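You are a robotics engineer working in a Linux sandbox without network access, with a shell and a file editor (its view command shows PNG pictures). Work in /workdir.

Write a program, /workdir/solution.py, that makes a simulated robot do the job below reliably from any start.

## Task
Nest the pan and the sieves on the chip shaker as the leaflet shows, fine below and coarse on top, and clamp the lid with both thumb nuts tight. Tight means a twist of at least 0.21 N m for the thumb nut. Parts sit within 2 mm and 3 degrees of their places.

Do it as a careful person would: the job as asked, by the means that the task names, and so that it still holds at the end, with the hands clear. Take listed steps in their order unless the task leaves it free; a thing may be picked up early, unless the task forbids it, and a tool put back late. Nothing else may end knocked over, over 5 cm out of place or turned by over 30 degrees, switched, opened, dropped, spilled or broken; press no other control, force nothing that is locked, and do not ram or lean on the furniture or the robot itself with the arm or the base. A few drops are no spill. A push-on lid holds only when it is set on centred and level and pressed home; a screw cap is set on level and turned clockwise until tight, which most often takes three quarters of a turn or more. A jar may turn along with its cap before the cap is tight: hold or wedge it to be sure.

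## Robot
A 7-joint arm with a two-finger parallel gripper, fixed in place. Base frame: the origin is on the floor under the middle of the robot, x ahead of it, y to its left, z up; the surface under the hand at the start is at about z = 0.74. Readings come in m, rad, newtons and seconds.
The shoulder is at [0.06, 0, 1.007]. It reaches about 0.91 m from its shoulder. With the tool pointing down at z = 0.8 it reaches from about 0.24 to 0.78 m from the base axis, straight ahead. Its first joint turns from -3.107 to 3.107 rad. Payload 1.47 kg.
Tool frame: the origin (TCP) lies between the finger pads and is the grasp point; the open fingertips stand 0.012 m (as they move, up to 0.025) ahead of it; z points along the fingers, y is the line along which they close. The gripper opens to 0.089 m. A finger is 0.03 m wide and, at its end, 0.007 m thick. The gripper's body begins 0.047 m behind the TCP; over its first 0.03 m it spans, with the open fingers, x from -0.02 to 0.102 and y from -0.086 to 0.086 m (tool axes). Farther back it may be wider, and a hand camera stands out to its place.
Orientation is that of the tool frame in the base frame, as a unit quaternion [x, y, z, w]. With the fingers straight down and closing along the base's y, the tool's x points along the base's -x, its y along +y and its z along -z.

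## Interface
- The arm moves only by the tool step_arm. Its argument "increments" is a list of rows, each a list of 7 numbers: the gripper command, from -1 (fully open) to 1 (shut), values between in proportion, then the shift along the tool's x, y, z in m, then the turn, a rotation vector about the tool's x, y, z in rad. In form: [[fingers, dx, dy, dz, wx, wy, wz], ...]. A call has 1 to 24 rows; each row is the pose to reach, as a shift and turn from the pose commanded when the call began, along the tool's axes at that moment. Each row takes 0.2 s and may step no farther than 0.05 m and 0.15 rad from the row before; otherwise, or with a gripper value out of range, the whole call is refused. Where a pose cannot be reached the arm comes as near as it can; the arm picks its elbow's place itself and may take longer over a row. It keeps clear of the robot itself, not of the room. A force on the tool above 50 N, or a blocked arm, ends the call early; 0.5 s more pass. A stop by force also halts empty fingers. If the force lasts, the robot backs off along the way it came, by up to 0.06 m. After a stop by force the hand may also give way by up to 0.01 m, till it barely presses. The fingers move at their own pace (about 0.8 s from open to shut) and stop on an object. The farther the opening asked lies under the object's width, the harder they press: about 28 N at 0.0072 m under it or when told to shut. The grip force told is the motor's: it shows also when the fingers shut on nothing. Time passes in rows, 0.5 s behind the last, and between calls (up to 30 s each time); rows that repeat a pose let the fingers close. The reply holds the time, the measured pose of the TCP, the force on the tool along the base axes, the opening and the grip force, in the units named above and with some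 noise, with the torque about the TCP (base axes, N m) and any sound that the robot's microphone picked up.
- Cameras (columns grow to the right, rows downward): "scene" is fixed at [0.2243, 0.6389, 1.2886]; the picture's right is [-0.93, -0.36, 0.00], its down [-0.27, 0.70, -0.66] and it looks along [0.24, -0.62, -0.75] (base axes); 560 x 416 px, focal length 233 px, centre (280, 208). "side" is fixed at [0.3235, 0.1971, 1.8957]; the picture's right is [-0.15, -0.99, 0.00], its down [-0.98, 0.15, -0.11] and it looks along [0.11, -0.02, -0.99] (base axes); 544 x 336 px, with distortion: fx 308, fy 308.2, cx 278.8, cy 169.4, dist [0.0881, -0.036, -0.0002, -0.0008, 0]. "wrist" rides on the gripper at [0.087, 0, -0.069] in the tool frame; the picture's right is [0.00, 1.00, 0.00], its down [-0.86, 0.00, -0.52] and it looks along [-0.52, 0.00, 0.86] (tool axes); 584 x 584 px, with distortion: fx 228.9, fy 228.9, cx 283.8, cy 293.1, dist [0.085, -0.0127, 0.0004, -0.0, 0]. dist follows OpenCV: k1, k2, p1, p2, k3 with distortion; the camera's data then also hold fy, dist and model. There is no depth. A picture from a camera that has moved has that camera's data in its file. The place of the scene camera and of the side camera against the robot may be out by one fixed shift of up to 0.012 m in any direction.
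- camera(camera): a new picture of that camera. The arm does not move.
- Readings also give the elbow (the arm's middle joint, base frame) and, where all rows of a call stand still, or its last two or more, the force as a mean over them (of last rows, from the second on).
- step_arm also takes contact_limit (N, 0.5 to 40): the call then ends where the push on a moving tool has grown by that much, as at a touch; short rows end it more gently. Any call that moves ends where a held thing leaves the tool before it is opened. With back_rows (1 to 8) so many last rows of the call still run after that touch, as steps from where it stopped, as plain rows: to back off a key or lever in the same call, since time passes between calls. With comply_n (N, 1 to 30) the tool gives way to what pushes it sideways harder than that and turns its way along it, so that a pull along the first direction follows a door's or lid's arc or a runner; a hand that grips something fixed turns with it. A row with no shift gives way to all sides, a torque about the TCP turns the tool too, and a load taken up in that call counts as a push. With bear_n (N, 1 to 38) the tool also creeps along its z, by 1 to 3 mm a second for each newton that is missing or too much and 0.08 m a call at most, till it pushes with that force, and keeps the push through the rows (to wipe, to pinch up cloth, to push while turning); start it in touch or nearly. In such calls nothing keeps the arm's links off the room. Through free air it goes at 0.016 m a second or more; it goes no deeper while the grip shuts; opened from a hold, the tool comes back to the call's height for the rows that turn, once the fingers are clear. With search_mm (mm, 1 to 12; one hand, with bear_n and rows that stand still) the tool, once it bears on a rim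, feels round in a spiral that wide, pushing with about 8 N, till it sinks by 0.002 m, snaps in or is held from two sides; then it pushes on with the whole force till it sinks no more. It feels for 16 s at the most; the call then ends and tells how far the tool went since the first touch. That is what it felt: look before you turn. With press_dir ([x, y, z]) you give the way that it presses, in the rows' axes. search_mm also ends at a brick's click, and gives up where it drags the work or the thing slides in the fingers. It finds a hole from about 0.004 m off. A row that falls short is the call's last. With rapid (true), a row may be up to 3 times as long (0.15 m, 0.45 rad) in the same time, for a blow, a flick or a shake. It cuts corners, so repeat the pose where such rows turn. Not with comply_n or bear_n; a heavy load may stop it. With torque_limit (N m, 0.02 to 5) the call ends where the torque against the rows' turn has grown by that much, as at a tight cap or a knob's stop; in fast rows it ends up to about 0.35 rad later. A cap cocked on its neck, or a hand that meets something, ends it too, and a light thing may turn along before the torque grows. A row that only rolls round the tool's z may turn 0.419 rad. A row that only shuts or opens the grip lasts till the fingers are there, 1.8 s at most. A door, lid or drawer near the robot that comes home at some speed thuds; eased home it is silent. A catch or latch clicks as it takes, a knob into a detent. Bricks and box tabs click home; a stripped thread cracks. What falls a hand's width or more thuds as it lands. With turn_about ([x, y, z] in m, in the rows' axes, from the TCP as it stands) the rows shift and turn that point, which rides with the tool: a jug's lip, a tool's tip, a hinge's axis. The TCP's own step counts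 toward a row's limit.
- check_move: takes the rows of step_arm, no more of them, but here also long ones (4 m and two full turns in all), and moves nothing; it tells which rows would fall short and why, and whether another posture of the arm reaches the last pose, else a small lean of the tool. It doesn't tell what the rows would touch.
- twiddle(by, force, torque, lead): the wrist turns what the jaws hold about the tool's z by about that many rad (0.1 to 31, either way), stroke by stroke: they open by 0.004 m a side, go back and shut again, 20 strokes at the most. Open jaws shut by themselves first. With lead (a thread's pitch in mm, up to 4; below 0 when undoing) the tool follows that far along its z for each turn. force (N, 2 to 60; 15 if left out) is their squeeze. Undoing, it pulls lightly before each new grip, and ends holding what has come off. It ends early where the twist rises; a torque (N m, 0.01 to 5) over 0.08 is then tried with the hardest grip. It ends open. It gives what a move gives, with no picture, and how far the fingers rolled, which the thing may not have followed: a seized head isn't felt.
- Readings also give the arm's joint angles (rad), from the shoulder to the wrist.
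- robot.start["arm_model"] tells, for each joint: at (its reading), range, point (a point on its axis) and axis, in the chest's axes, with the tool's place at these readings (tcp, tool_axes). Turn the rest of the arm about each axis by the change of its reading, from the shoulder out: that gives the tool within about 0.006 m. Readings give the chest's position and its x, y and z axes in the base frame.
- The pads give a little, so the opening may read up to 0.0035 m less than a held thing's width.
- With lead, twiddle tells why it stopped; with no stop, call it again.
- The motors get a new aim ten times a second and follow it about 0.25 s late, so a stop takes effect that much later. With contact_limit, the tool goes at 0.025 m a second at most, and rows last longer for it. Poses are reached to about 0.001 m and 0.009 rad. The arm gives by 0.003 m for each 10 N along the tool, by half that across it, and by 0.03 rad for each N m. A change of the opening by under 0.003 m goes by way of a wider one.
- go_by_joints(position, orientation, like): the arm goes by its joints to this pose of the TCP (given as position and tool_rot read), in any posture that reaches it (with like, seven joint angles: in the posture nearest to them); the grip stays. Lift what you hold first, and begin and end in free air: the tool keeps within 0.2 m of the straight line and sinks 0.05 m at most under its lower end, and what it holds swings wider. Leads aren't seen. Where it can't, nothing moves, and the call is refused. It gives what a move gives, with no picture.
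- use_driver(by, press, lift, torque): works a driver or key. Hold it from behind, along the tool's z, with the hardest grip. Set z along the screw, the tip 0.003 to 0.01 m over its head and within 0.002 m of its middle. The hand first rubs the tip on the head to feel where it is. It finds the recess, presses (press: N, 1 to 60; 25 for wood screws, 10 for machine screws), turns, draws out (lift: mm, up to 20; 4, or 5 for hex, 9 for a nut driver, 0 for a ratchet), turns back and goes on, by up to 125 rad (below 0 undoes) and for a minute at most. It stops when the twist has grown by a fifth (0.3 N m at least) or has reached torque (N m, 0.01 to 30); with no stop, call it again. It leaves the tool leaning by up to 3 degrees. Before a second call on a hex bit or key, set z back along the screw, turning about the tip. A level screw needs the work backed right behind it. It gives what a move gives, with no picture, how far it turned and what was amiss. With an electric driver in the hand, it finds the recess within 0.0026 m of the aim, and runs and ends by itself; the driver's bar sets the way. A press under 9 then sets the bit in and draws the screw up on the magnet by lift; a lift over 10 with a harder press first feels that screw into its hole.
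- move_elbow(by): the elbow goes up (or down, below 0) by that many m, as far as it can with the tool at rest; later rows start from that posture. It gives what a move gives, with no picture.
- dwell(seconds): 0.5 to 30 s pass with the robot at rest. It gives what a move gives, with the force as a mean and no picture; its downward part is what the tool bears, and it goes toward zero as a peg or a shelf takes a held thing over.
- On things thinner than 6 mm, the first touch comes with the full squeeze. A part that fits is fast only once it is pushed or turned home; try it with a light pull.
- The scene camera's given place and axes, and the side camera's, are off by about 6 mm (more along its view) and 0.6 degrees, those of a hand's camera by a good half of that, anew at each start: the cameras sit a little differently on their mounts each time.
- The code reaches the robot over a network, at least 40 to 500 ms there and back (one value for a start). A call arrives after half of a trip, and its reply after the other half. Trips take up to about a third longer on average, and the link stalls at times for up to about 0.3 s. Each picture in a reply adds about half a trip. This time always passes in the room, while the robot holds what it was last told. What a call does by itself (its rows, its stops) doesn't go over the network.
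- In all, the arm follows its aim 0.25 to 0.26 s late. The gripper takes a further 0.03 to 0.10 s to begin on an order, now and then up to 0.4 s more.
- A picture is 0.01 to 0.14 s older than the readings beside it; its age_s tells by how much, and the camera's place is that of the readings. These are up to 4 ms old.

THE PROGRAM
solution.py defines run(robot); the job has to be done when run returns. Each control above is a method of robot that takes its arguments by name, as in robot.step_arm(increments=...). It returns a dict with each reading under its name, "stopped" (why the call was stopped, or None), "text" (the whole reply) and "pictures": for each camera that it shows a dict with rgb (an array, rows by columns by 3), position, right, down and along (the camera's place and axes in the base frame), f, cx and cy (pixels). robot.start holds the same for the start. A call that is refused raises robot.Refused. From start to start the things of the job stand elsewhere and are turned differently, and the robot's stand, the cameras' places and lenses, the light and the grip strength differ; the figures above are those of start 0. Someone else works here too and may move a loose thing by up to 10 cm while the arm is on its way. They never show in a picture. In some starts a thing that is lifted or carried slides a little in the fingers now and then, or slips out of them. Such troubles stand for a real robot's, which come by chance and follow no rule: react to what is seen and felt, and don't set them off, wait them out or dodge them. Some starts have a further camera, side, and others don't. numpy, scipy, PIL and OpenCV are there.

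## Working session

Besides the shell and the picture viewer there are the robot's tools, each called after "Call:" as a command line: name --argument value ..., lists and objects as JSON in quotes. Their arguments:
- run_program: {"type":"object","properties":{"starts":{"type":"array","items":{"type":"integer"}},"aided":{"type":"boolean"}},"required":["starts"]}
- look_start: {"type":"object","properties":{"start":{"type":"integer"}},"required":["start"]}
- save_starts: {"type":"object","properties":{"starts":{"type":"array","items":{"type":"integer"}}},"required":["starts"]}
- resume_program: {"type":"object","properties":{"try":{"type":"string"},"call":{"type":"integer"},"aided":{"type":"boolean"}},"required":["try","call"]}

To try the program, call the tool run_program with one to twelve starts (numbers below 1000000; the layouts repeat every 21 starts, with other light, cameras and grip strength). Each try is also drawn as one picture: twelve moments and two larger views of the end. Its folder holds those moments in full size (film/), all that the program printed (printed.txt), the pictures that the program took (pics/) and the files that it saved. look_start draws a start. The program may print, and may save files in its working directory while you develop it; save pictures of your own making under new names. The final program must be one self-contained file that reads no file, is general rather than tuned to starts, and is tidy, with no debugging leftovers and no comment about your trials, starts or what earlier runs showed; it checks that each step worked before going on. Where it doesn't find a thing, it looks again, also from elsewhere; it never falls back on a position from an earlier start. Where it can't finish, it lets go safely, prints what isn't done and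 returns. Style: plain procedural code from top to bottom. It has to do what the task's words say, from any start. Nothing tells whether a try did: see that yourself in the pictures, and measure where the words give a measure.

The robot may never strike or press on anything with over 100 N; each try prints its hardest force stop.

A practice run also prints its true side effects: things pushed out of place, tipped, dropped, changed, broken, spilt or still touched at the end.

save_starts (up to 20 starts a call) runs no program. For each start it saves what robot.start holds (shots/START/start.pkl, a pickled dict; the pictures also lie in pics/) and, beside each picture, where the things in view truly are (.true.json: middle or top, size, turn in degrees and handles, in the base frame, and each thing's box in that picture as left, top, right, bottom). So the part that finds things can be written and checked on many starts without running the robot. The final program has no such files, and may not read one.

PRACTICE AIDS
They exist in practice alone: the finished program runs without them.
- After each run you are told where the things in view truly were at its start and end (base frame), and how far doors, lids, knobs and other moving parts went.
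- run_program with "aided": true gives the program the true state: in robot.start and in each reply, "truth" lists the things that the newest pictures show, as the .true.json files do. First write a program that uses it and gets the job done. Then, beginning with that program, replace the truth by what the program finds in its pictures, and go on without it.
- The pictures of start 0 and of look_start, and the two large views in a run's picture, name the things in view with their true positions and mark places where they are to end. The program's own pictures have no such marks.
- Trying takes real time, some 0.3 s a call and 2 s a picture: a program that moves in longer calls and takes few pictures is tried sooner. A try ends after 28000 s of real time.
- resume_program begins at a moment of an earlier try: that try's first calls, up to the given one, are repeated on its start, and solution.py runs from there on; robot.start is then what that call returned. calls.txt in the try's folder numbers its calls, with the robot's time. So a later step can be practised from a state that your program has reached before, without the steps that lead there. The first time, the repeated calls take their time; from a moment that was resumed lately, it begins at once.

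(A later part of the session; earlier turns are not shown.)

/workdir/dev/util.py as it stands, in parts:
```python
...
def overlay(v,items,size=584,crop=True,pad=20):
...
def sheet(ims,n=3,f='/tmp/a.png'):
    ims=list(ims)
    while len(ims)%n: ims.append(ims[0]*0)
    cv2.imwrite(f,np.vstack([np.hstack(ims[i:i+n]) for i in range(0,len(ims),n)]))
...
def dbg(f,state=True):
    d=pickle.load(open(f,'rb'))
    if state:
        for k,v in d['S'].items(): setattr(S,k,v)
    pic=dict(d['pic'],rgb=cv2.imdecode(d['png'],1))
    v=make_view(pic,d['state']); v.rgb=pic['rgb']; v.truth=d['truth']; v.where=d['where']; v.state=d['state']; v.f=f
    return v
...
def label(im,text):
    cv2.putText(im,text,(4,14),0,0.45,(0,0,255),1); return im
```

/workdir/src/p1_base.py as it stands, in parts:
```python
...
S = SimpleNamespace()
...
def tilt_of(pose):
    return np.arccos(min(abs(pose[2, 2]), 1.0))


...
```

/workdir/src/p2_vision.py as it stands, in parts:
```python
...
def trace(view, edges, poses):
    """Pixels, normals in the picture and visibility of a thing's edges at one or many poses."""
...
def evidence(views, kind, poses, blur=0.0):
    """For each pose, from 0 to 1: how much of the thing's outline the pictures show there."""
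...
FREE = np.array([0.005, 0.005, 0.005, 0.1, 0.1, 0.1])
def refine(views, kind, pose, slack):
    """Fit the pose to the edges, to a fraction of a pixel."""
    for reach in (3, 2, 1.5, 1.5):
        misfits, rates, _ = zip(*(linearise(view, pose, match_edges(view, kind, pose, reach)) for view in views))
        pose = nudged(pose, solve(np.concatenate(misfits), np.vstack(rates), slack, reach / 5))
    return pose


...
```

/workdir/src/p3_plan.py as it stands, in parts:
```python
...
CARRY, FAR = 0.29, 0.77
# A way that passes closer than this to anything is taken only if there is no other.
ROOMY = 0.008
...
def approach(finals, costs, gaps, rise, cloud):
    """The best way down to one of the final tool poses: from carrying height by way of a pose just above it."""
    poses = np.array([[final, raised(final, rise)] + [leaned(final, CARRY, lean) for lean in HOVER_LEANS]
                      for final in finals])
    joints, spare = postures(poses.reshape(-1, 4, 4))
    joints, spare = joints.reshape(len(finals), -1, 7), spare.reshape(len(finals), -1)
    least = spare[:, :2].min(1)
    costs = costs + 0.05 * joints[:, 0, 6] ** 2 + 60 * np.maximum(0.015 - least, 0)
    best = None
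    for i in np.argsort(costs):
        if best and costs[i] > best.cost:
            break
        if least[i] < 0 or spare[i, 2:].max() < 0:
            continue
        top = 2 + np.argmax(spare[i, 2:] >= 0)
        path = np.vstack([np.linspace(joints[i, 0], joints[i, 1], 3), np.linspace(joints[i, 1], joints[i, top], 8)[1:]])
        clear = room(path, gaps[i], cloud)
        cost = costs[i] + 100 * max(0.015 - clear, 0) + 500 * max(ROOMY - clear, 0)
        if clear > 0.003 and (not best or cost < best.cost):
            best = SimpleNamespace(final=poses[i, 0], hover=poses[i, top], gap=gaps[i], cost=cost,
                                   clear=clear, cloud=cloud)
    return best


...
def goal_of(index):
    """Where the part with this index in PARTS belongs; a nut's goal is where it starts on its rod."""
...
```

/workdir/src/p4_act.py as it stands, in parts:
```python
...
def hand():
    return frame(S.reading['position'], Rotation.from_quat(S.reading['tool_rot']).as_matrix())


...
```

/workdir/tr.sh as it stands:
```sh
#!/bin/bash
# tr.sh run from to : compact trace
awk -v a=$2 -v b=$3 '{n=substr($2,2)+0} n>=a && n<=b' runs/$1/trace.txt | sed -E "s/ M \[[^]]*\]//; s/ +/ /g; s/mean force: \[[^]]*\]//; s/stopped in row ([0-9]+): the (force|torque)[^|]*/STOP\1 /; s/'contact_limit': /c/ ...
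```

Call:
run_program --starts '[81,9,12,18,6,0,2,20]' --aided true

```text
start 81: the program ran to its end; ended at 574 s after 334 calls; force stops 0; side effects: none; picture: runs/033_start81/film.png
truly, at the start (base frame, m): chip shaker middle [0.471, -0.222, 0.844], turned 6.0 degrees; catch pan middle [0.66, -0.457, 0.761], turned -135.0 degrees; fine sieve middle [0.59, 0.138, 0.761], turned -24.0 degrees; medium sieve middle [0.455, -0.599, 0.761], turned -135.0 degrees; coarse sieve middle [0.66, -0.015, 0.761], turned -88.0 degrees; clamp lid middle [0.388, 0.017, 0.755], turned 31.0 degrees; thumb nut middle [0.664, -0.178, 0.748], turned 20.0 degrees; thumb nut middle [0.621, -0.322, 0.748], turned -22.0 degrees
truly, at the end (base frame, m): chip shaker middle [0.471, -0.222, 0.844], turned 6.0 degrees; catch pan middle [0.471, -0.222, 0.807], turned -12.0 degrees; fine sieve middle [0.471, -0.222, 0.841], turned -49.0 degrees; medium sieve middle [0.471, -0.222, 0.875], turned -113.0 degrees; coarse sieve middle [0.472, -0.222, 0.909], turned -111.0 degrees; clamp lid middle [0.47, -0.223, 0.945], turned 6.0 degrees; thumb nut middle [0.542, -0.214, 0.944], turned -173.0 degrees; thumb nut middle [0.399, -0.229, 0.944], turned 119.0 degrees
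grasp clear 22 lean 0.3
nut put at (0.02, -0.103)
grasp clear 11 lean 0.3
grasp clear 23 lean -0.0
nut put at (0.133, 0.05)
grasp clear 5 lean -0.0
Done: the stack is nested and both nuts are tight.
end t 574.1 views 61 cpu 64

start 9: the program ran to its end; ended at 633 s after 337 calls; force stops 0; side effects: none; picture: runs/033_start9/film.png
truly, at the start (base frame, m): chip shaker middle [0.559, 0.118, 0.844], turned -147.0 degrees; catch pan middle [0.729, -0.154, 0.761], turned -92.0 degrees; fine sieve middle [0.675, 0.348, 0.761], turned -130.0 degrees; medium sieve middle [0.628, -0.392, 0.761], turned 177.0 degrees; coarse sieve middle [0.781, 0.061, 0.761], turned -35.0 degrees; clamp lid middle [0.486, 0.31, 0.755], turned 0.0 degrees; thumb nut middle [0.579, -0.193, 0.748], turned 38.0 degrees; thumb nut middle [0.557, -0.092, 0.748], turned -33.0 degrees
truly, at the end (base frame, m): chip shaker middle [0.559, 0.118, 0.844], turned -147.0 degrees; catch pan middle [0.56, 0.118, 0.807], turned -59.0 degrees; fine sieve middle [0.56, 0.118, 0.841], turned -156.0 degrees; medium sieve middle [0.56, 0.117, 0.875], turned -117.0 degrees; coarse sieve middle [0.559, 0.117, 0.909], turned -24.0 degrees; clamp lid middle [0.559, 0.117, 0.945], turned -147.0 degrees; thumb nut middle [0.499, 0.078, 0.944], turned -169.0 degrees; thumb nut middle [0.62, 0.157, 0.944], turned 139.0 degrees
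grasp clear 23 lean 0.15
nut put at (0.133, 0)
grasp clear 8 lean 0.15
grasp clear 20 lean -0.48
nut put at (0.06, 0.103)
grasp clear 7 lean -0.3
Done: the stack is nested and both nuts are tight.
end t 632.0 views 61 cpu 64

start 12: the program ran to its end; ended at 591 s after 319 calls; force stops 0; side effects: none; picture: runs/033_start12/film.png
truly, at the start (base frame, m): chip shaker middle [0.552, -0.224, 0.844], turned -170.0 degrees; catch pan middle [0.804, -0.38, 0.761], turned -112.0 degrees; fine sieve middle [0.678, 0.267, 0.761], turned -38.0 degrees; medium sieve middle [0.5, -0.41, 0.761], turned -15.0 degrees; coarse sieve middle [0.732, 0.063, 0.761], turned -17.0 degrees; clamp lid middle [0.484, 0.049, 0.755], turned -23.0 degrees; thumb nut middle [0.701, -0.305, 0.748], turned -42.0 degrees; thumb nut middle [0.576, -0.51, 0.748], turned 31.0 degrees
truly, at the end (base frame, m): chip shaker middle [0.552, -0.224, 0.844], turned -170.0 degrees; catch pan middle [0.552, -0.224, 0.807], turned 18.0 degrees; fine sieve middle [0.552, -0.224, 0.841], turned -73.0 degrees; medium sieve middle [0.552, -0.224, 0.875], turned 39.0 degrees; coarse sieve middle [0.552, -0.223, 0.909], turned -53.0 degrees; clamp lid middle [0.551, -0.224, 0.945], turned -171.0 degrees; thumb nut middle [0.623, -0.212, 0.944], turned -109.0 degrees; thumb nut middle [0.481, -0.236, 0.944], turned -57.0 degrees
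grasp clear 14 lean 0.15
nut put at (0.02, -0.103)
grasp clear 8 lean 0.15
grasp clear 22 lean 0.3
nut put at (0.02, -0.103)
grasp clear 12 lean 0.3
Done: the stack is nested and both nuts are tight.
end t 590.8 views 58 cpu 67

start 18: the program ran to its end; ended at 585 s after 329 calls; force stops 0; side effects: none; picture: runs/033_start18/film.png
truly, at the start (base frame, m): chip shaker middle [0.47, -0.222, 0.844], turned 6.0 degrees; catch pan middle [0.66, -0.457, 0.761], turned -135.0 degrees; fine sieve middle [0.59, 0.138, 0.761], turned -24.0 degrees; medium sieve middle [0.455, -0.599, 0.761], turned -135.0 degrees; coarse sieve middle [0.66, -0.015, 0.761], turned -89.0 degrees; clamp lid middle [0.388, 0.017, 0.755], turned 31.0 degrees; thumb nut middle [0.664, -0.178, 0.748], turned 20.0 degrees; thumb nut middle [0.621, -0.322, 0.748], turned -22.0 degrees
truly, at the end (base frame, m): chip shaker middle [0.47, -0.222, 0.844], turned 6.0 degrees; catch pan middle [0.471, -0.222, 0.807], turned -24.0 degrees; fine sieve middle [0.471, -0.222, 0.841], turned -34.0 degrees; medium sieve middle [0.471, -0.222, 0.875], turned -114.0 degrees; coarse sieve middle [0.47, -0.222, 0.909], turned -113.0 degrees; clamp lid middle [0.47, -0.222, 0.945], turned 5.0 degrees; thumb nut middle [0.399, -0.229, 0.944], turned -152.0 degrees; thumb nut middle [0.542, -0.215, 0.944], turned 128.0 degrees
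grasp clear 22 lean 0.3
nut put at (-0.133, -0.01)
grasp clear 23 lean -0.0
grasp clear 10 lean 0.3
nut put at (0.06, 0.103)
grasp clear 4 lean -0.0
Done: the stack is nested and both nuts are tight.
end t 585.3 views 61 cpu 66

start 6: the program ran to its end; ended at 778 s after 442 calls; force stops 0; side effects: none; picture: runs/033_start6/film.png
truly, at the start (base frame, m): chip shaker middle [0.623, -0.205, 0.844], turned -80.0 degrees; catch pan middle [0.311, -0.328, 0.761], turned -79.0 degrees; fine sieve middle [0.727, 0.136, 0.761], turned -13.0 degrees; medium sieve middle [0.689, -0.515, 0.761], turned -81.0 degrees; coarse sieve middle [0.732, -0.003, 0.761], turned -103.0 degrees; clamp lid middle [0.393, -0.03, 0.755], turned 148.0 degrees; thumb nut middle [0.424, -0.154, 0.748], turned 176.0 degrees; thumb nut middle [0.767, -0.307, 0.748], turned -64.0 degrees
truly, at the end (base frame, m): chip shaker middle [0.623, -0.205, 0.844], turned -80.0 degrees; catch pan middle [0.623, -0.206, 0.807], turned -128.0 degrees; fine sieve middle [0.624, -0.206, 0.841], turned -31.0 degrees; medium sieve middle [0.624, -0.205, 0.875], turned -100.0 degrees; coarse sieve middle [0.624, -0.206, 0.909], turned -121.0 degrees; clamp lid middle [0.624, -0.205, 0.945], turned 100.0 degrees; thumb nut middle [0.611, -0.134, 0.944], turned -22.0 degrees; thumb nut middle [0.636, -0.276, 0.944], turned 126.0 degrees; leaflet middle [0.952, -0.014, 0.873], turned -90.0 degrees
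grasp clear 11 lean -0.3
grasp clear 23 lean -0.0
grasp clear 23 lean -0.0
grasp clear 23 lean -0.0
nut put at (0.133, -0.06)
grasp clear 10 lean -0.0
grasp clear 22 lean 0.3
nut put at (-0.05, -0.103)
grasp clear 11 lean 0.3
Done: the stack is nested and both nuts are tight.
end t 778.0 views 85 cpu 88

start 0: the program ran to its end; ended at 682 s after 325 calls; force stops 0; side effects: none; picture: runs/033_start0/film.png
truly, at the start (base frame, m): chip shaker middle [0.674, 0.108, 0.844], turned 137.0 degrees; catch pan middle [0.679, -0.118, 0.761], turned -83.0 degrees; fine sieve middle [0.409, 0.519, 0.761], turned 47.0 degrees; medium sieve middle [0.64, -0.309, 0.761], turned -22.0 degrees; coarse sieve middle [0.728, 0.378, 0.761], turned -45.0 degrees; clamp lid middle [0.53, 0.349, 0.755], turned -14.0 degrees; thumb nut middle [0.493, 0.047, 0.748], turned -170.0 degrees; thumb nut middle [0.385, -0.18, 0.748], turned -145.0 degrees
truly, at the end (base frame, m): chip shaker middle [0.674, 0.108, 0.844], turned 137.0 degrees; catch pan middle [0.674, 0.108, 0.807], turned -127.0 degrees; fine sieve middle [0.674, 0.108, 0.841], turned -26.0 degrees; medium sieve middle [0.674, 0.108, 0.875], turned 11.0 degrees; coarse sieve middle [0.675, 0.108, 0.909], turned 2.0 degrees; clamp lid middle [0.674, 0.108, 0.945], turned -43.0 degrees; thumb nut middle [0.727, 0.059, 0.944], turned -35.0 degrees; thumb nut middle [0.621, 0.157, 0.944], turned 48.0 degrees; leaflet middle [0.928, 0.174, 0.873], turned -90.0 degrees
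grasp clear 23 lean 0.15
nut put at (-0.06, 0.103)
grasp clear 10 lean 0.15
grasp clear 23 lean -0.1
grasp clear 23 lean -0.0
Done: the stack is nested and both nuts are tight.
end t 681.0 views 60 cpu 65

start 2: the program ran to its end; ended at 626 s after 328 calls; force stops 0; side effects: none; picture: runs/033_start2/film.png
truly, at the start (base frame, m): chip shaker middle [0.47, -0.367, 0.844], turned 175.0 degrees; catch pan middle [0.649, -0.476, 0.761], turned 88.0 degrees; fine sieve middle [0.603, 0.085, 0.761], turned -95.0 degrees; medium sieve middle [0.503, -0.677, 0.761], turned -3.0 degrees; coarse sieve middle [0.763, -0.075, 0.761], turned -119.0 degrees; clamp lid middle [0.343, -0.129, 0.755], turned 69.0 degrees; thumb nut middle [0.616, -0.311, 0.748], turned -163.0 degrees; thumb nut middle [0.424, -0.537, 0.748], turned -74.0 degrees
truly, at the end (base frame, m): chip shaker middle [0.47, -0.367, 0.844], turned 175.0 degrees; catch pan middle [0.47, -0.367, 0.807], turned 53.0 degrees; fine sieve middle [0.471, -0.367, 0.841], turned -132.0 degrees; medium sieve middle [0.47, -0.367, 0.875], turned -69.0 degrees; coarse sieve middle [0.47, -0.367, 0.909], turned -169.0 degrees; clamp lid middle [0.469, -0.368, 0.945], turned -5.0 degrees; thumb nut middle [0.398, -0.361, 0.944], turned -104.0 degrees; thumb nut middle [0.541, -0.373, 0.944], turned 113.0 degrees; leaflet middle [0.83, -0.416, 0.873], turned -94.0 degrees
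grasp clear 19 lean 0.3
nut put at (-0.133, -0.01)
grasp clear 23 lean -0.0
grasp clear 10 lean 0.3
nut put at (0, 0.103)
grasp clear 11 lean 0.3
Done: the stack is nested and both nuts are tight.
end t 626.0 views 58 cpu 63

start 20: the program ran to its end; ended at 888 s after 421 calls; force stops 0; side effects: none; picture: runs/033_start20/film.png
truly, at the start (base frame, m): chip shaker middle [0.571, 0.042, 0.844], turned -13.0 degrees; catch pan middle [0.661, -0.213, 0.761], turned 137.0 degrees; fine sieve middle [0.556, 0.241, 0.761], turned -101.0 degrees; medium sieve middle [0.42, -0.18, 0.761], turned 104.0 degrees; coarse sieve middle [0.665, 0.382, 0.761], turned 160.0 degrees; clamp lid middle [0.351, 0.32, 0.755], turned -83.0 degrees; thumb nut middle [0.737, 0.111, 0.748], turned -169.0 degrees; thumb nut middle [0.421, 0.122, 0.748], turned 178.0 degrees
truly, at the end (base frame, m): chip shaker middle [0.571, 0.042, 0.844], turned -13.0 degrees; catch pan middle [0.571, 0.042, 0.807], turned 124.0 degrees; fine sieve middle [0.571, 0.042, 0.841], turned -146.0 degrees; medium sieve middle [0.572, 0.043, 0.875], turned 139.0 degrees; coarse sieve middle [0.572, 0.042, 0.909], turned 117.0 degrees; clamp lid middle [0.571, 0.043, 0.945], turned -13.0 degrees; thumb nut middle [0.501, 0.059, 0.944], turned -50.0 degrees; thumb nut middle [0.641, 0.025, 0.944], turned -115.0 degrees; leaflet middle [0.897, -0.003, 0.873], turned -88.0 degrees
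grasp clear 14 lean -0.56
grasp clear 17 lean 0.99
grasp clear 20 lean -0.48
nut put at (-0.06, 0.103)
grasp clear 11 lean 0.87
grasp clear 11 lean 0.5
grasp clear 14 lean -0.0
grasp clear 19 lean -0.56
nut put at (-0.133, 0.04)
grasp clear 8 lean 0.3
Done: the stack is nested and both nuts are tight.
end t 887.8 views 82 cpu 96
```

```bash
cd /workdir; sed -i 's/500 \* max(ROOMY - clear, 0)/1000 * max(ROOMY - clear, 0)/; s/# A way that passes closer than this to anything is taken only if there is no other./# A way that passes closer than this to anything is a last resort./' src/p3_plan.py; cat t40.py; echo ------; cat t37.py; grep -n "insert" -A14 runs/033_start9/trace.txt | sed -E "s/ M \[[^]]*\]//; s/ +/ /g" | cut -c1-170 | head -50
```

```text
import re,glob,sys,numpy as np,collections
names=['catch pan','fine sieve','medium sieve','coarse sieve','clamp lid']
C=collections.Counter(); re_n=0
for run in sorted(sum((glob.glob(a) for a in sys.argv[1:]),[])):
    L=open(run+'/trace.txt').read().split('\n'); cur={}; out=''
    for l in L:
        if ' look ' in l:
            for name,x,y,z in re.findall(r'(catch pan|\w+ sieve|clamp lid|chip shaker)\[(\S+), (\S+), (\S+)\]',l): cur[name]=np.array([float(x),float(y)])*1000
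        m=re.search(r'> stack \[(\d)',l)
        if m: idx=int(m[1]); before=dict(cur); calls=0
        if '> insert' in l: calls=0
        if "'contact_limit'" in l and 'calls' in dir(): calls+=1
        if re.search(r'shaker_stays.*False',l): out+=' [remeasured]'
        if re.search(r'< stack += <',l) and idx and names[idx-1] in cur:
            d=np.round(cur[names[idx-1]]-before[names[idx-1]]); C[(calls,int(np.abs(d).max()))]+=1
            if np.abs(d).max()>0: out+=f' {idx}:c{calls} {np.round(before[names[idx-1]]-cur["chip shaker"])}->{np.round(cur[names[idx-1]]-cur["chip shaker"])}'
    if out: print(run[5:],out)
print(sorted(C.items()))
------
import re,glob,sys,pickle,numpy as np
np.set_printoptions(precision=2,suppress=True,linewidth=200)
rows=[]
for run in sorted(sum((glob.glob(a) for a in sys.argv[1:]),[])):
    L=open(run+'/trace.txt').read().split('\n')
    cur={}; goal=None; out=[]; sh=None
    for l in L:
        if ' look ' in l:
            for name,x,y,z in re.findall(r'(catch pan|\w+ sieve|clamp lid|chip shaker)\[(\S+), (\S+), (\S+)\]',l): cur[name]=np.array([float(x),float(y)])
        m=re.search(r'< bring += <(\S+) (\S+)',l)
        if m: goal=np.array([float(m[1]),float(m[2])])
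        m=re.search(r'> stack \[(\d)',l)
        if m: idx=int(m[1])
        m=re.search(r'< stack += <(\S+) (\S+)',l)
        if m and 'chip shaker' in cur:
            seen=np.array([float(m[1]),float(m[2])]); name=['catch pan','fine sieve','medium sieve','coarse sieve','clamp lid'][idx]
            c=cur['chip shaker']; r=(c-[.06,0])/np.linalg.norm(c-[.06,0]); R=np.array([r,[-r[1],r[0]]])*1000
            rows.append([idx,*R@(goal-c),*R@(seen-goal),*R@(seen-cur[name]),*R@(cur[name]-c)])
            out.append(R@(seen-goal))
    if out: print(run[5:],'goal-true',np.array(rows[-1][1:3]),'seen-goal',*np.round(out,1))
A=np.array(rows)
print('cols: goal-true | seen-goal | seen-truepart | truepart-trueshaker (radial, tangential)')
for i in range(5): print(i,'mean',A[A[:,0]==i,1:].mean(0),'sd',A[A[:,0]==i,1:].std(0))
61: 60.4 #30 > insert [<0.5594 0.1179 0.7848 y18.2 t0.0>, 0.0080]
62- 64.1 #31 step 8 <0.5432 0.1617 0.8473 y18.2 t0.2 v> e [-1.5, -1.7, -1.2] F [-0.3, -0.2, -0.3] g 0.0046 
63- 64.1 #32 look 11 catch pan[0.558, 0.116, 0.826]y-59.0t0
64- 64.1 #32 < best_fit = [<0.5580 0.1164 0.8036 y18.1 t0.1>, 0.5760]
65- 64.1 #32 load [-0. 0.0478 0.0435] axis [-0.0019 -0.0023 -1. ] True
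66- 65.8 #33 step 2 <0.5443 0.1637 0.8407 y18.2 t0.2 v> e [-0.3, 0.4, 1.3] F [0.6, 1.0, -1.3] g 0.0046 
67- 67.7 #34 step 10 {'contact_limit': 3} <0.5459 0.1649 0.8356 y18.1 t0.2 v> e [1.3, 1.6, 8.2] F [-0.3, -0.5, -0.3] g 0.0046 stopped in row 6: the force on the tool chan
68- 68.9 #35 step 2 <0.5459 0.1648 0.8386 y18.2 t0.2 v> e [-0.0, -0.2, -0.1] F [-0.4, 0.7, -0.6] g 0.0046 
69- 70.0 #36 step 2 <0.5456 0.1639 0.8389 y18.2 t0.2 v> e [-0.1, 0.0, -0.5] F [-0.6, 1.0, -0.9] g 0.0046 
70- 72.4 #37 step 9 {'contact_limit': 3} <0.5456 0.1637 0.8286 y18.2 t0.1 v> e [-0.1, -0.2, 1.2] F [0.2, -1.1, 0.2] g 0.0046 stopped in row 9: the force on the tool chang
71- 74.0 #38 step 4 {'contact_limit': 3} <0.5445 0.1625 0.8303 y18.2 t0.3 v> e [-0.1, -0.8, -0.1] F [-0.5, 0.6, -0.4] g 0.0046 
72- 75.5 #39 step 3 {'contact_limit': 3} <0.5452 0.1624 0.8287 y18.2 t0.1 v> e [0.6, -0.9, 1.1] F [0.8, -0.5, -0.1] g 0.0046 stopped in row 3: the force on the tool chang
73- 76.8 #40 step 3 {'contact_limit': 3} <0.5453 0.1635 0.8306 y18.2 t0.2 v> e [0.7, 0.2, 0.2] F [-0.3, -0.2, -1.1] g 0.0046 
74- 78.6 #41 step 4 {'contact_limit': 3} <0.5448 0.1634 0.8286 y18.2 t0.1 v> e [0.2, 0.1, 1.3] F [0.1, -0.6, 0.9] g 0.0046 stopped in row 4: the force on the tool changed
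75- 80.1 #42 step 2 <0.5449 0.1635 0.8286 y18.2 t0.1 v> e [0.1, 0.0, 0.3] F [-0.5, 0.0, 1.1] g 0.0299 mean force: [0.04, -0.28, -0.13]
--
116: 105.0 #58 > insert [<0.5594 0.1179 0.8188 y33.2 t0.0>, 0.0080]
117- 107.5 #59 step 6 <0.5336 0.1574 0.8825 y33.4 t0.3 v> e [0.0, -0.6, -0.0] F [-0.7, 1.5, -0.7] g 0.0045 
118- 107.5 #60 look 17 fine sieve[0.56, 0.117, 0.861]y-156.0t0
119- 107.5 #60 < best_fit = [<0.5597 0.1177 0.8388 y33.3 t0.4>, 0.7228]
120- 107.5 #60 load [0. 0.0477 0.0434] axis [-0.004 -0.002 -1. ] True
121- 109.2 #61 step 2 <0.5329 0.1580 0.8742 y33.2 t0.4 v> e [-0.6, 0.1, 0.9] F [0.3, 0.4, -0.7] g 0.0045 
122- 111.7 #62 step 9 {'contact_limit': 3} <0.5338 0.1583 0.8627 y33.2 t0.3 v> e [0.3, 0.4, 1.4] F [0.2, -0.2, 1.3] g 0.0045 
123- 113.3 #63 step 2 <0.5332 0.1585 0.8617 y33.2 t0.3 v> e [-0.3, 0.6, 0.4] F [0.3, 0.0, 0.0] g 0.03 mean force: [0.23, 0.09, 0.26]
124- 115.0 #64 step 5 <0.5350 0.1576 0.9114 y33.2 t0.3 v> e [1.5, -0.3, 0.1] F [0.3, 0.6, 0.7] g 0.03 
125- 115.0 #65 look 18 fine sieve[0.56, 0.118, 0.841]y-156.0t0
126- 115.0 #65 < best_fit = [<0.5594 0.1182 0.8188 y33.2 t0.2>, 0.7134]
127- 115.0 #65 < see_on_stack = <0.5594 0.1182 0.8188 y33.2 t0.2>
128- 115.0 #65 < stack = <0.5594 0.1182 0.8188 y33.2 t0.2>
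129- 115.0 #65 < fit_part = <0.5594 0.1182 0.8188 y33.2 t0.2>
130- 115.0 #65 > fit_part [2]
--
163: 137.0 #78 > insert [<0.5594 0.1179 0.8528 y33.2 t0.0>, 0.0080]
164- 139.3 #79 step 5 <0.5328 0.1573 0.9169 y33.1 t0.3 v> e [-0.9, -1.1, 1.0] F [-0.1, 0.6, -1.5] g 0.0049 
165- 139.3 #80 look 23 medium sieve[0.559, 0.117, 0.896]y-117.0t0
166- 139.3 #80 < best_fit = [<0.5586 0.1168 0.8739 y33.0 t0.2>, 0.7394]
167- 139.3 #80 load [-0.0006 0.0481 0.043 ] axis [ 0.0007 -0.005 -1. ] True
168- 141.0 #81 step 2 <0.5340 0.1580 0.9062 y33.1 t0.6 v> e [0.3, -0.3, -0.8] F [0.9, 0.5, -0.6] g 0.0049 
169- 143.6 #82 step 9 {'contact_limit': 3} <0.5341 0.1599 0.8961 y33.0 t0.3 v> e [0.4, 1.6, 1.1] F [0.3, -0.7, 0.1] g 0.0049 stopped in row 9: the force on the tool chang
170- 145.2 #83 step 4 {'contact_limit': 3} <0.5341 0.1589 0.8974 y33.0 t0.3 v> e [0.4, 0.6, -0.6] F [1.0, 0.2, -0.6] g 0.0049 
171- 146.6 #84 step 3 {'contact_limit': 3} <0.5337 0.1579 0.8960 y33.0 t0.3 v> e [-0.0, -0.4, 0.4] F [-0.3, 0.5, 0.4] g 0.0049 
172- 148.1 #85 step 2 <0.5337 0.1579 0.8960 y33.0 t0.3 v> e [-0.0, -0.4, 0.4] F [-0.3, -0.3, -0.6] g 0.03 mean force: [-0.18, 0.05, 0.05]
173- 149.9 #86 step 5 <0.5348 0.1586 0.9442 y33.0 t0.2 v> e [1.1, 0.3, -1.4] F [-0.3, -0.2, -0.1] g 0.03 
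174- 149.9 #87 look 24 medium sieve[0.56, 0.117, 0.875]y-117.0t0
175- 149.9 #87 < best_fit = [<0.5595 0.1174 0.8527 y33.3 t0.2>, 0.7349]
176- 149.9 #87 < see_on_stack = <0.5595 0.1174 0.8527 y33.3 t0.2>
177- 149.9 #87 < stack = <0.5595 0.1174 0.8527 y33.3 t0.2>
--
237: 184.8 #107 > insert [<0.5594 0.1179 0.8868 y18.2 t0.0>, 0.0080]
238- 186.9 #108 step 4 <0.5468 0.1647 0.9511 y18.2 t0.0 v> e [1.0, 0.4, -0.2] F [-0.4, 0.3, -1.2] g 0.005 
```

```bash
cd /workdir; python3 t37.py 'runs/033_*' 'runs/029_*' | cut -c1-170; python3 t40.py 'runs/033_*' 'runs/029_*'; cat > t45.py <<'E'
import re,glob,sys,numpy as np
np.set_printoptions(precision=2,suppress=True,linewidth=200)
rows=[]
for run in sorted(sum((glob.glob(a) for a in sys.argv[1:]),[])):
    for l in open(run+'/trace.txt'):
        m=re.search(r'< bring += <(\S+) (\S+)',l)
        if m: goal=np.array([float(m[1]),float(m[2])]); n=0
        m=re.search(r'> stack \[(\d)',l)
        if m: idx=int(m[1])
        if "'contact_limit'" in l and 'goal' in dir(): n+=1
        m=re.search(r'< see_on_stack += <(\S+) (\S+)',l)
        if m:
            d=(np.array([float(m[1]),float(m[2])])-goal)*1000
            rows.append([idx,n,np.linalg.norm(d)])
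A=np.array(rows)
for i in range(5):
    d=A[A[:,0]==i,2]; print(i,len(d),'seen-goal rms',np.sqrt((d**2).mean()).round(2),'top',np.sort(d)[-6:], 'moves',np.bincount(A[A[:,0]==i,1].astype(int)))
E
python3 t45.py 'runs/032_*' 'runs/033_*' 'runs/029_*'
```

```text
029_start44 goal-true [-0.45 -0.54] seen-goal [ 0.5 -0.3] [0.  0.3] [0.4 0.1] [-0.3  0.2] [0.1 0.1]
029_start45 goal-true [ 1.03 -0.07] seen-goal [ 0.1 -0.4] [ 0.5 -0.6] [ 0.1 -0.6] [-0.4 -0.3] [-0.2  0.4]
029_start47 goal-true [0.09 0.04] seen-goal [-0.2  0.3] [0.1 0.3] [ 0.3 -0.2] [ 0.  -0.6] [-0.5 -0.5]
029_start50 goal-true [0.05 0.86] seen-goal [0.6 0.3] [0.8 0.4] [ 0.2 -0.4] [ 0.1 -0.1] [-0.2 -0.2]
029_start54 goal-true [0.27 0.12] seen-goal [ 0.4 -0.1] [-0.3 -0.5] [-0.2  0.5] [ 0.6 -0.3] [-0.7 -0.9]
029_start59 goal-true [-0.08 -0.49] seen-goal [ 0.5 -0.3] [-0.3  0.5] [ 0.1 -0.1] [-0.1 -0.3] [0.6 0.6]
033_start0 goal-true [0.03 0.2 ] seen-goal [-0.2  0. ] [ 0.2 -0.2] [0.  0.1] [ 0.6 -0. ] [-0.6  0.4]
033_start12 goal-true [-0.22  0.23] seen-goal [ 0.6 -0.3] [ 0.2 -0.6] [ 0.1 -1.1] [-0.3  0.3] [-0.7 -0.4]
033_start18 goal-true [0.3  0.28] seen-goal [ 0.5 -0.1] [ 0.8 -0. ] [0.3 0.1] [-0.3  0.3] [-0.4 -0.3]
033_start2 goal-true [-0.02 -0.42] seen-goal [-0.5  0.4] [0.9 1.5] [0.3 0.4] [0.4 0.1] [-0.3 -0.5]
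033_start20 goal-true [0.43 0.37] seen-goal [-0.1  0.4] [-0.8  0.3] [0.3 0.6] [0. 0.] [-0.5  0.4]
033_start6 goal-true [ 0.48 -0.15] seen-goal [0.6 1. ] [ 0.3 -0.9] [-0.2  0.2] [ 0.7 -0.4] [0.1 0.5]
033_start81 goal-true [-0.21 -0.45] seen-goal [ 0.5 -0.4] [-1.4  0.9] [0.2 0.2] [0.5 0.8] [-0.2 -0.2]
033_start9 goal-true [ 0.37 -0.19] seen-goal [ 0.1 -0.1] [0.1 0.3] [-0.  -0.5] [-0.1 -0.5] [ 0.3 -0.3]
cols: goal-true | seen-goal | seen-truepart | truepart-trueshaker (radial, tangential)
0 mean [ 0.15 -0.02  0.23  0.03 -0.13 -0.    0.51  0.02] sd [0.36 0.38 0.35 0.38 0.3  0.41 0.54 0.49]
1 mean [ 0.15 -0.02  0.08  0.11 -0.23 -0.05  0.46  0.14] sd [0.36 0.38 0.62 0.63 0.48 0.44 0.5  0.49]
2 mean [ 0.15 -0.02  0.13 -0.05 -0.24 -0.04  0.52 -0.03] sd [0.36 0.38 0.19 0.46 0.35 0.45 0.39 0.76]
3 mean [ 0.15 -0.02  0.1  -0.05 -0.24 -0.06  0.48 -0.01] sd [0.36 0.38 0.36 0.37 0.41 0.44 0.53 0.58]
4 mean [ 0.15 -0.02 -0.23 -0.08 -0.29  0.08  0.21 -0.18] sd [0.36 0.38 0.38 0.45 0.34 0.39 0.59 0.81]
029_start44  1:c7 [ 0. -1.]->[-1. -1.]
029_start45  1:c1 [ 1. -1.]->[1. 0.] [remeasured]
029_start47  1:c3 [0. 0.]->[1. 0.] 2:c3 [1. 1.]->[0. 0.]
029_start50  [remeasured]
029_start54  2:c3 [0. 0.]->[1. 0.] 3:c3 [1. 1.]->[0. 0.]
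029_start59  1:c3 [1. 0.]->[0. 0.]
033_start2  1:c1 [0. 1.]->[0. 0.] 3:c1 [ 0. -1.]->[0. 0.]
033_start6  1:c8 [1. 0.]->[ 0. -1.]
033_start81  1:c1 [ 0. -1.]->[0. 0.]
[((1, 0), 41), ((1, 1), 4), ((3, 0), 3), ((3, 1), 5), ((5, 0), 1), ((7, 1), 1), ((8, 1), 1)]
0 30 seen-goal rms 1.2 top [0.72 1.14 1.97 2.2  2.78 4.41] moves [ 0 17  1  5  1  3  1  1  0  0  1]
1 30 seen-goal rms 1.69 top [1.1  1.7  1.77 3.26 5.06 5.73] moves [ 0 19  0  3  0  3  0  3  1  0  0  1]
2 26 seen-goal rms 0.56 top [0.67 0.78 0.78 0.92 1.06 1.08] moves [ 0 19  0  7]
3 26 seen-goal rms 0.56 top [0.71 0.71 0.78 0.82 0.94 1.03] moves [ 0 21  0  4  0  1]
4 26 seen-goal rms 0.72 top [0.86 0.89 0.92 1.12 1.12 1.36] moves [ 0 23  0  2  0  1]
```

```bash
cd /workdir; cat > t46.py <<'E'
import re,glob,sys,numpy as np
for run in sorted(sum((glob.glob(a) for a in sys.argv[1:]),[])):
    for l in open(run+'/trace.txt'):
        m=re.search(r'< bring += <(\S+) (\S+) (\S+)',l)
        if m: goal=np.array([float(m[1]),float(m[2]),float(m[3])]); n=0; c0=l.split()[1]
        m=re.search(r'> stack \[(\d)',l)
        if m: idx=int(m[1])
        if "'contact_limit'" in l and 'goal' in dir(): n+=1
        m=re.search(r'< see_on_stack += <(\S+) (\S+) (\S+) \S+ (\S+)>',l)
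        if m:
            d=(np.array([float(m[1]),float(m[2]),float(m[3])])-goal)*1000
            if np.linalg.norm(d[:2])>1.3: print(run,idx,c0,l.split()[1],n,d.round(1),m[4])
E
python3 t46.py 'runs/032_*' 'runs/033_*' 'runs/029_*'
```

```text
runs/032_start78 1 #58 #80 7 [-5.5 -1.6 -3.5] t6.5
runs/032_start78 1 #58 #82 7 [ 3.1  1.  -0.4] t3.9
runs/032_start81 4 #114 #121 1 [-1.3  0.4 -0.3] t1.1
runs/032_start82 0 #31 #38 1 [1.7 1.  1.8] t1.9
runs/032_start82 0 #31 #40 1 [-1.9 -1.1 -7.1] t5.4
runs/032_start83 0 #36 #43 1 [-1.7 -2.2 -1.9] t7.2
runs/032_start83 0 #36 #46 1 [ 4.4 -0.3  0. ] t5.2
runs/032_start83 1 #107 #114 1 [ 4.8 -1.6  4.3] t2.4
runs/033_start2 1 #58 #65 1 [1.7 0.5 0.6] t0.2
runs/033_start81 1 #56 #63 1 [-0.8  1.5 -2.5] t1.5
```

```bash
cd /workdir; ./tr.sh 032_start82 28 50 170 | grep -v -E "choose_grip|plan|^.*! " ; echo; ./tr.sh 032_start83 104 118 170| grep -v -E "choose_grip|plan|^.*! "; echo; ./tr.sh 032_start78 56 83 170| grep -v -E "choose_grip|plan|^.*! "
```

```text
 60.8 #28 look 9 
 60.8 #28 < best_fit = [<.6676 -.2301 .8090 y44.9 t11.3>, .7327]
 60.8 #28 load [-.0014 .0484 .0429] axis [ .0148 -.0025 -.9999] True
 63.3 #29 step 8 <.6284 -.1897 1.0265 y45.0 t11.3 v> e [-0.3, -0.8, 0.0] F [-0.3, 0.0, -1.1] g .0047 
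 63.3 #29 > stack [0]
 63.3 #29 > bring [0]
 65.5 #30 go_b 0 <.4978 -.0060 1.0259 y-2.7 t0.7 v> e [-0.7, 0.6, -0.6] F [1.1, 0.3, -0.8] g .0047 
 65.5 #31 look 10 
 65.5 #31 < best_fit = [<.4945 -.0542 .9784 y-3.0 t0.5>, .6990]
 65.5 #31 load [-.0013 .0485 .0473] axis [ .0025 -.0027 -1. ] True
 65.5 #31 < best_fit = [<.4950 -.0543 .7365 y11.9 t0.0>, .7043]
 65.5 #31 < shaker_stays = True
 65.5 #31 < bring = <.4952 -.0548 .7825 y-2.9 t0.0>
 65.5 #31 > insert [<.4952 -.0548 .7825 y-2.9 t0.0>, .0080]
 67.9 #32 step 7 <.4992 -.0066 .8489 y-2.9 t0.4 v> e [0.3, -0.0, -1.0] F [0.1, 0.9, -0.6] g .0047 
 67.9 #33 look 11 
 67.9 #33 < best_fit = [<.4959 -.0545 .8016 y-2.9 t0.4>, .4637]
 67.9 #33 load [-0.001 .0483 .0471] axis [ .0006 0.001 -1. ] True
 69.1 #34 step 2 <.4984 -.0063 .8393 y-2.9 t0.3 v> e [-0.2, 0.3, -1.2] F [-0.3, -0.2, -2.3] g .0047 
 71.6 #35 step 9 {c3} <.4990 -.0060 .8305 y-2.9 t0.3 v> e [0.4, 0.6, 2.0] F [-0.6, -1.2, -0.4] g .0047 STOP9 
 73.0 #36 step 2 <.4990 -.0060 .8305 y-2.9 t0.3 v> e [-0.1, -0.2, -0.1] F [0.1, -0.4, 0.5] g .0302 
 74.6 #37 step 5 <.4984 -.0059 .8796 y-2.9 t0.3 v> e [-0.7, -0.1, -1.0] F [0.3, 0.1, -0.7] g .0302 
 74.6 #38 look 12 
 74.6 #38 < best_fit = [<.4969 -.0538 .7843 y-3.0 t1.9>, .5104]
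 74.6 #38 < see_on_stack = <.4969 -.0538 .7843 y-3.0 t1.9>
 74.6 #38 > get_clear [pan]
 76.9 #39 step 6 <.4994 -.0084 1.0264 y-2.9 t0.3 v> e [0.3, -2.6, -0.1] F [0.4, 0.7, 0.2] g .0302 
 76.9 #39 > fit_part [0]
 76.9 #39 > fetch [pan, <.4952 -.0548 .7825 y12.1 t0.0>, <.4952 -.0548 .7825 y12.1 t0.0>]
 76.9 #39 > locate [pan, <.4952 -.0548 .7825 y12.1 t0.0>, <.4952 -.0548 .7825 y12.1 t0.0>]
 76.9 #40 look 13 
 76.9 #40 < best_fit = [<.4933 -.0559 .7754 y11.8 t5.4>, .7059]
 76.9 #40 < see_on_stack = <.4933 -.0559 .7754 y11.8 t5.4>
 76.9 #40 < locate = <.4933 -.0559 .7754 y11.8 t5.4>
 76.9 #40 > grasp [pan, <.4933 -.0559 .7754 y11.8 t5.4>, way(<.4936 -.1023 .8227 y-3.2 t5.4 v> c0.015)]
 82.0 #41 go_b 0 <.4937 -.1005 1.0262 y-3.1 t5.3 v> e [0.1, 1.8, -0.3] F [-0.6, 0.0, -0.6] g .0302 
 84.6 #42 step 6 <.4944 -.1037 .8776 y-3.1 t5.3 v> e [0.8, -1.4, -0.1] F [0.2, 0.0, -0.1] g .0302 
 84.6 #43 look 14 
 84.6 #43 < best_fit = [<.4892 -.0534 .7755 y11.7 t5.4>, .3803]
 85.8 #44 step 2 <.4895 -.1007 .8578 y-3.1 t5.3 v> e [0.1, -0.9, -0.0] F [-0.4, -0.5, -0.3] g .0302 
 88.2 #45 step 9 {c4} <.4890 -.0995 .8228 y-3.1 t5.3 v> e [-0.4, 0.3, -0.0] F [0.1, -0.1, -0.1] g .0302 
 89.6 #46 step 2 <.4926 -.1012 .8260 y-3.4 t4.7 v> e [3.2, -1.4, 3.2] F [2.4, -2.4, 3.4] g 0.005 
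 91.2 #47 step 5 <.4897 -.0996 .8788 y-3.1 t5.3 v> e [-2.5, 1.3, -1.2] F [-0.7, 0.1, -0.8] g 0.005 
 91.2 #48 look 15 
 91.2 #48 < best_fit = [<.4907 -.0535 .8355 y-3.0 t3.2>, .7391]
 91.2 #48 load [ .0012 -.0489 .0402] axis [-.0655 .0118 -.9978] True
 93.3 #49 step 6 <.4941 -.1025 1.0265 y-3.1 t5.4 v> e [0.5, -0.2, 0.0] F [0.3, 0.2, -1.5] g 0.005 
 93.3 #49 > stack [0]
 93.3 #49 > bring [0]
 94.2 #50 go_b 0 <.4943 -.1034 1.0264 y-2.8 t3.8 v> e [0.2, -0.1, -0.1] F [-0.1, -0.6, -0.6] g 0.005 

 207.7 #104 look 28 
 207.7 #104 < best_fit = [<.5740 .1827 .7947 y29.9 t0.1>, .7720]
 207.7 #104 load [-0.001 .0485 .0429] axis [ .0007 -.0014 -1. ] True
 210.9 #105 step 8 <.5488 .2249 1.0287 y30.0 t0.0 v> e [-1.4, -0.3, 0.8] F [-0.9, 0.1, -0.4] g 0.005 
 210.9 #105 > stack [1]
 210.9 #105 > bring [1]
 213.0 #106 go_b 0 <.5949 .0843 1.0276 y-28.5 t0.2 v> e [-0.1, 0.1, -0.3] F [0.4, 0.4, -1.7] g 0.005 
 213.0 #107 look 29 
 213.0 #107 < best_fit = [<.5709 .0423 .9843 y-28.4 t0.2>, .7381]
 213.0 #107 load [-0.001 .0485 .0431] axis [-.0006 -.0004 -1. ] True
 213.0 #107 < best_fit = [<.5714 .0425 .7379 y-13.4 t0.0>, .5694]
 213.0 #107 < shaker_stays = True
 213.0 #107 < bring = <.5710 .0421 .8179 y-28.6 t0.0>
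 213.0 #107 > insert [<.5710 .0421 .8179 y-28.6 t0.0>, .0080]
 215.8 #108 step 6 <.5945 .0830 .8795 y-28.2 t0.2 v> e [-0.6, -1.2, -1.5] F [0.1, -0.2, -0.4] g 0.005 
 215.8 #109 look 30 
 215.8 #109 < best_fit = [<.5780 .0373 .8402 y-28.4 t4.0>, .3531]
 215.8 #109 load [-0.001 .0485 .0431] axis [-.0006 -.0004 -1. ] False
 217.8 #110 step 2 <.5947 .0833 .8711 y-28.2 t0.2 v> e [-0.4, -0.9, -0.9] F [-0.7, -0.4, -1.1] g 0.005 
 220.6 #111 step 9 {c3} <.5956 .0841 .8617 y-28.2 t0.2 v> e [0.5, -0.1, 1.7] F [-0.4, -0.2, -0.1] g 0.005 STOP9 
 222.2 #112 step 2 <.5956 .0840 .8617 y-28.2 t0.2 v> e [-0.1, -0.1, -0.0] F [-0.1, 0.7, 1.1] g .0301 
 224.1 #113 step 5 <.5971 .0833 .9120 y-28.2 t0.1 v> e [1.4, -0.8, 0.3] F [0.2, 0.7, 0.0] g .0301 
 224.1 #114 look 31 
 224.1 #114 < best_fit = [<.5758 .0405 .8222 y-28.5 t2.4>, .4982]
 224.1 #114 < see_on_stack = <.5758 .0405 .8222 y-28.5 t2.4>
 224.1 #114 > get_clear [fine sieve]
 226.7 #115 step 5 <.5956 .0849 1.0290 y-28.2 t0.1 v> e [-0.1, 0.8, 1.1] F [0.8, 0.8, 0.4] g .0301 
 226.7 #115 > fit_part [1]
 226.7 #115 > fetch [fine sieve, <.5710 .0421 .8179 y-13.6 t0.0>, <.5710 .0421 .8179 y-13.6 t0.0>]
 226.7 #115 > locate [fine sieve, <.5710 .0421 .8179 y-13.6 t0.0>, <.5710 .0421 .8179 y-13.6 t0.0>]
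 230.1 #116 go_b 0 <.5721 -.0079 1.0276 y1.6 t0.2 v> e [-0.1, -0.6, -0.3] F [0.7, -0.8, -0.9] g .0301 
 230.1 #117 look 32 
 230.1 #117 < best_fit = [<.5713 .0418 .8186 y-13.6 t0.1>, .6965]
 230.1 #117 < see_on_stack = <.5713 .0418 .8186 y-13.6 t0.1>
 230.1 #117 < locate = <.5713 .0418 .8186 y-13.6 t0.1>
 230.1 #117 > grasp [fine sieve, <.5713 .0418 .8186 y-13.6 t0.1>, way(<.5726 -.0078 .8626 y1.4 t0.1 v> c0.014)]
 234.2 #118 step 5 <.5701 -.0082 .9177 y1.5 t0.1 v> e [-2.5, -0.4, 0.1] F [0.4, 0.4, 0.2] g .0301 

 126.4 #56 step 8 <.6241 .2648 1.0302 y30.2 t0.1 v> e [-0.5, 0.5, -0.4] F [-0.3, 0.3, -0.9] g .0049 
 126.4 #56 > stack [1]
 126.4 #56 > bring [1]
 128.3 #57 go_b 0 <.6639 -.0989 1.0304 y-2.3 t0.1 v> e [0.0, -0.3, -0.2] F [0.3, -0.6, -1.2] g .0049 
 128.3 #58 look 19 
 128.3 #58 < best_fit = [<.6624 -.1471 .9861 y-2.8 t0.2>, .7478]
 128.3 #58 load [0.001 .0483 .0441] axis [-.0024 -0. -1. ] True
 128.3 #58 < best_fit = [<.6627 -.1464 .7406 y12.6 t0.0>, .5725]
 128.3 #58 < shaker_stays = True
 128.3 #58 < bring = <.6626 -.1470 .8206 y-2.5 t0.0>
 128.3 #58 > insert [<.6626 -.1470 .8206 y-2.5 t0.0>, .0080]
 131.1 #59 step 6 <.6649 -.0976 .8846 y-2.7 t0.3 v> e [1.0, 1.0, -0.1] F [1.2, 0.2, 0.1] g .0049 
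 131.1 #60 look 20 
 131.1 #60 < best_fit = [<.6580 -.1469 .8388 y-2.8 t5.0>, .4643]
 131.1 #60 load [-.0044 .0498 .0457] axis [-.0887 -.0172 -.9959] True
 133.1 #61 step 2 <.6741 -.0974 .8773 y-2.2 t5.1 v> e [0.9, 1.0, -0.2] F [1.3, -0.6, -0.5] g .0049 
 134.8 #62 step 10 {c3} <.6735 -.0974 .8763 y-2.2 t4.7 v> e [0.3, 1.0, 10.8] F [1.0, 0.0, 0.6] g .0049 STOP4 
 136.0 #63 step 2 <.6731 -.0978 .8789 y-2.8 t5.1 v> e [-0.2, -0.4, -0.2] F [0.2, -1.1, -0.3] g .0049 
 137.3 #64 step 2 <.6741 -.0987 .8777 y-2.8 t5.3 v> e [-0.2, -0.9, 0.2] F [0.3, -0.4, -0.1] g .0049 
 139.0 #65 step 10 {c3} <.6752 -.0986 .8769 y-2.6 t5.3 v> e [0.9, -0.8, 11.4] F [0.0, -0.3, 0.6] g .0049 STOP4 
 140.3 #66 step 2 <.6745 -.0994 .8796 y-2.6 t5.5 v> e [-0.7, -0.8, -0.1] F [0.3, 0.2, -1.4] g .0049 
 141.5 #67 step 2 <.6723 -.0985 .8787 y-2.6 t5.5 v> e [-0.9, -1.3, 1.2] F [0.3, -0.2, -1.3] g .0049 
 143.3 #68 step 11 {c3} <.6732 -.0981 .8767 y-2.8 t5.2 v> e [-0.0, -0.9, 11.2] F [1.0, 0.0, 1.8] g .0049 STOP4 
 144.6 #69 step 2 <.6727 -.0979 .8796 y-2.8 t5.5 v> e [-0.3, 0.2, 0.5] F [-0.5, -0.3, -1.2] g .0049 
 145.9 #70 step 2 <.6723 -.0978 .8776 y-2.8 t5.1 v> e [0.1, 0.0, 0.1] F [-0.1, 0.1, -0.3] g .0049 
 147.6 #71 step 9 {c3} <.6728 -.0980 .8764 y-2.8 t5.1 v> e [0.6, -0.2, 10.9] F [0.6, -0.4, 0.1] g .0049 STOP4 
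 148.8 #72 step 2 <.6719 -.0979 .8793 y-2.8 t5.1 v> e [-0.8, 0.0, -0.1] F [-0.1, 0.0, -2.0] g .0049 
 148.8 #73 look 21 
 148.8 #73 < best_fit = [<.6672 -.1452 .8344 y-2.8 t4.0>, .5626]
 148.8 #73 load [.0015 .0485 .0439] axis [-.0195 -.0045 -.9998] True
 150.8 #74 step 2 <.6623 -.0992 .8757 y-2.1 t1.3 v> e [-0.7, 0.1, -0.1] F [0.6, 0.3, -0.9] g .0049 
 153.6 #75 step 9 {c3} <.6621 -.0994 .8651 y-2.2 t1.2 v> e [-0.9, -0.1, 1.3] F [0.3, 0.1, 0.5] g .0049 STOP9 
 155.2 #76 step 4 {c3} <.6638 -.0985 .8668 y-2.7 t1.3 v> e [-0.3, 0.2, 0.0] F [-0.3, 0.5, -1.0] g .0049 
 156.7 #77 step 3 {c3} <.6641 -.0984 .8652 y-2.6 t1.2 v> e [0.0, 0.3, 1.4] F [0.0, -0.8, 1.3] g .0049 
 158.4 #78 step 2 <.6643 -.0982 .8642 y-2.6 t1.2 v> e [0.2, 0.5, 0.4] F [-0.2, -0.1, 0.6] g .0299 
 160.3 #79 step 5 <.6644 -.0984 .9135 y-2.6 t1.2 v> e [0.3, 0.3, -0.3] F [0.1, -0.4, 0.1] g .0299 
 160.3 #80 look 22 
 160.3 #80 < best_fit = [<.6571 -.1486 .8171 y-2.5 t6.5>, .5138]
 160.3 #80 < see_on_stack = <.6571 -.1486 .8171 y-2.5 t6.5>
 160.3 #80 > get_clear [fine sieve]
 162.9 #81 step 5 <.6638 -.0978 1.0313 y-2.7 t1.0 v> e [-0.3, 0.9, 0.7] F [0.3, -0.4, -0.1] g .0299 
 162.9 #81 > fit_part [1]
 162.9 #81 > fetch [fine sieve, <.6626 -.1470 .8206 y12.5 t0.0>, <.6626 -.1470 .8206 y12.5 t0.0>]
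 162.9 #81 > locate [fine sieve, <.6626 -.1470 .8206 y12.5 t0.0>, <.6626 -.1470 .8206 y12.5 t0.0>]
 162.9 #82 look 23 
 162.9 #82 < best_fit = [<.6657 -.1460 .8202 y12.3 t3.9>, .7119]
 162.9 #82 < see_on_stack = <.6657 -.1460 .8202 y12.3 t3.9>
 162.9 #82 < locate = <.6657 -.1460 .8202 y12.3 t3.9>
 162.9 #82 > grasp [fine sieve, <.6657 -.1460 .8202 y12.3 t3.9>, way(<.6651 -.0952 .8645 y-2.9 t6.5 v> c0.021)]
 169.2 #83 step 2 <.6638 -.0980 1.0308 y-2.7 t1.2 v> e [-0.3, 0.7, 0.2] F [0.2, -0.3, 0.2] g .0309 
```

```bash
cd /workdir; cat > t47.py <<'E'
exec(open('dev/util.py').read())
ims=[]
for run,n,kind,idx in ((82,11,'pan',0),(82,12,'pan',0),(82,13,'pan',0),(83,30,'fine sieve',1),(83,31,'fine sieve',1),(78,20,'fine sieve',1),(78,21,'fine sieve',1),(78,22,'fine sieve',1),(78,23,'fine sieve',1)):
    v=dbg(f'runs/032_start{run}/v{n:03d}.pkl')
    pose=v.hand@S.load if S.held else goal_of(idx)
    sc=evidence([v],kind,pose[None])[0]
    r=refine([v],kind,pose,FREE); 
    print(run,n,'expected',round(sc,2),'refined',round(evidence([v],kind,r[None])[0],2),((r-pose)[:3,3]*1000).round(1),np.degrees(tilt_of(r)).round(1))
    ims.append(label(overlay(v,[(kind,pose)],size=500),f'{run} {n}'))
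sheet(ims,3)
E
python3 t47.py
```

```text
82 11 expected 0.46 refined 0.46 [0.3 0.2 0.2] 0.4
82 12 expected 0.53 refined 0.54 [0.  0.4 0.7] 0.2
82 13 expected 0.69 refined 0.69 [-0.6 -0.4 -0.9] 0.8
83 30 expected 0.39 refined 0.39 [ 0.3 -0.1  0.1] 0.2
83 31 expected 0.51 refined 0.52 [ 0.5 -0.3  1. ] 0.2
78 20 expected 0.44 refined 0.44 [0.1 0.  0. ] 0.2
78 21 expected 0.29 refined 0.33 [ 1.8 -0.2  0.7] 0.7
78 22 expected 0.49 refined 0.53 [-0.1  0.6  0.5] 0.1
78 23 expected 0.71 refined 0.69 [-0.1  0.2  0.5] 0.5
```

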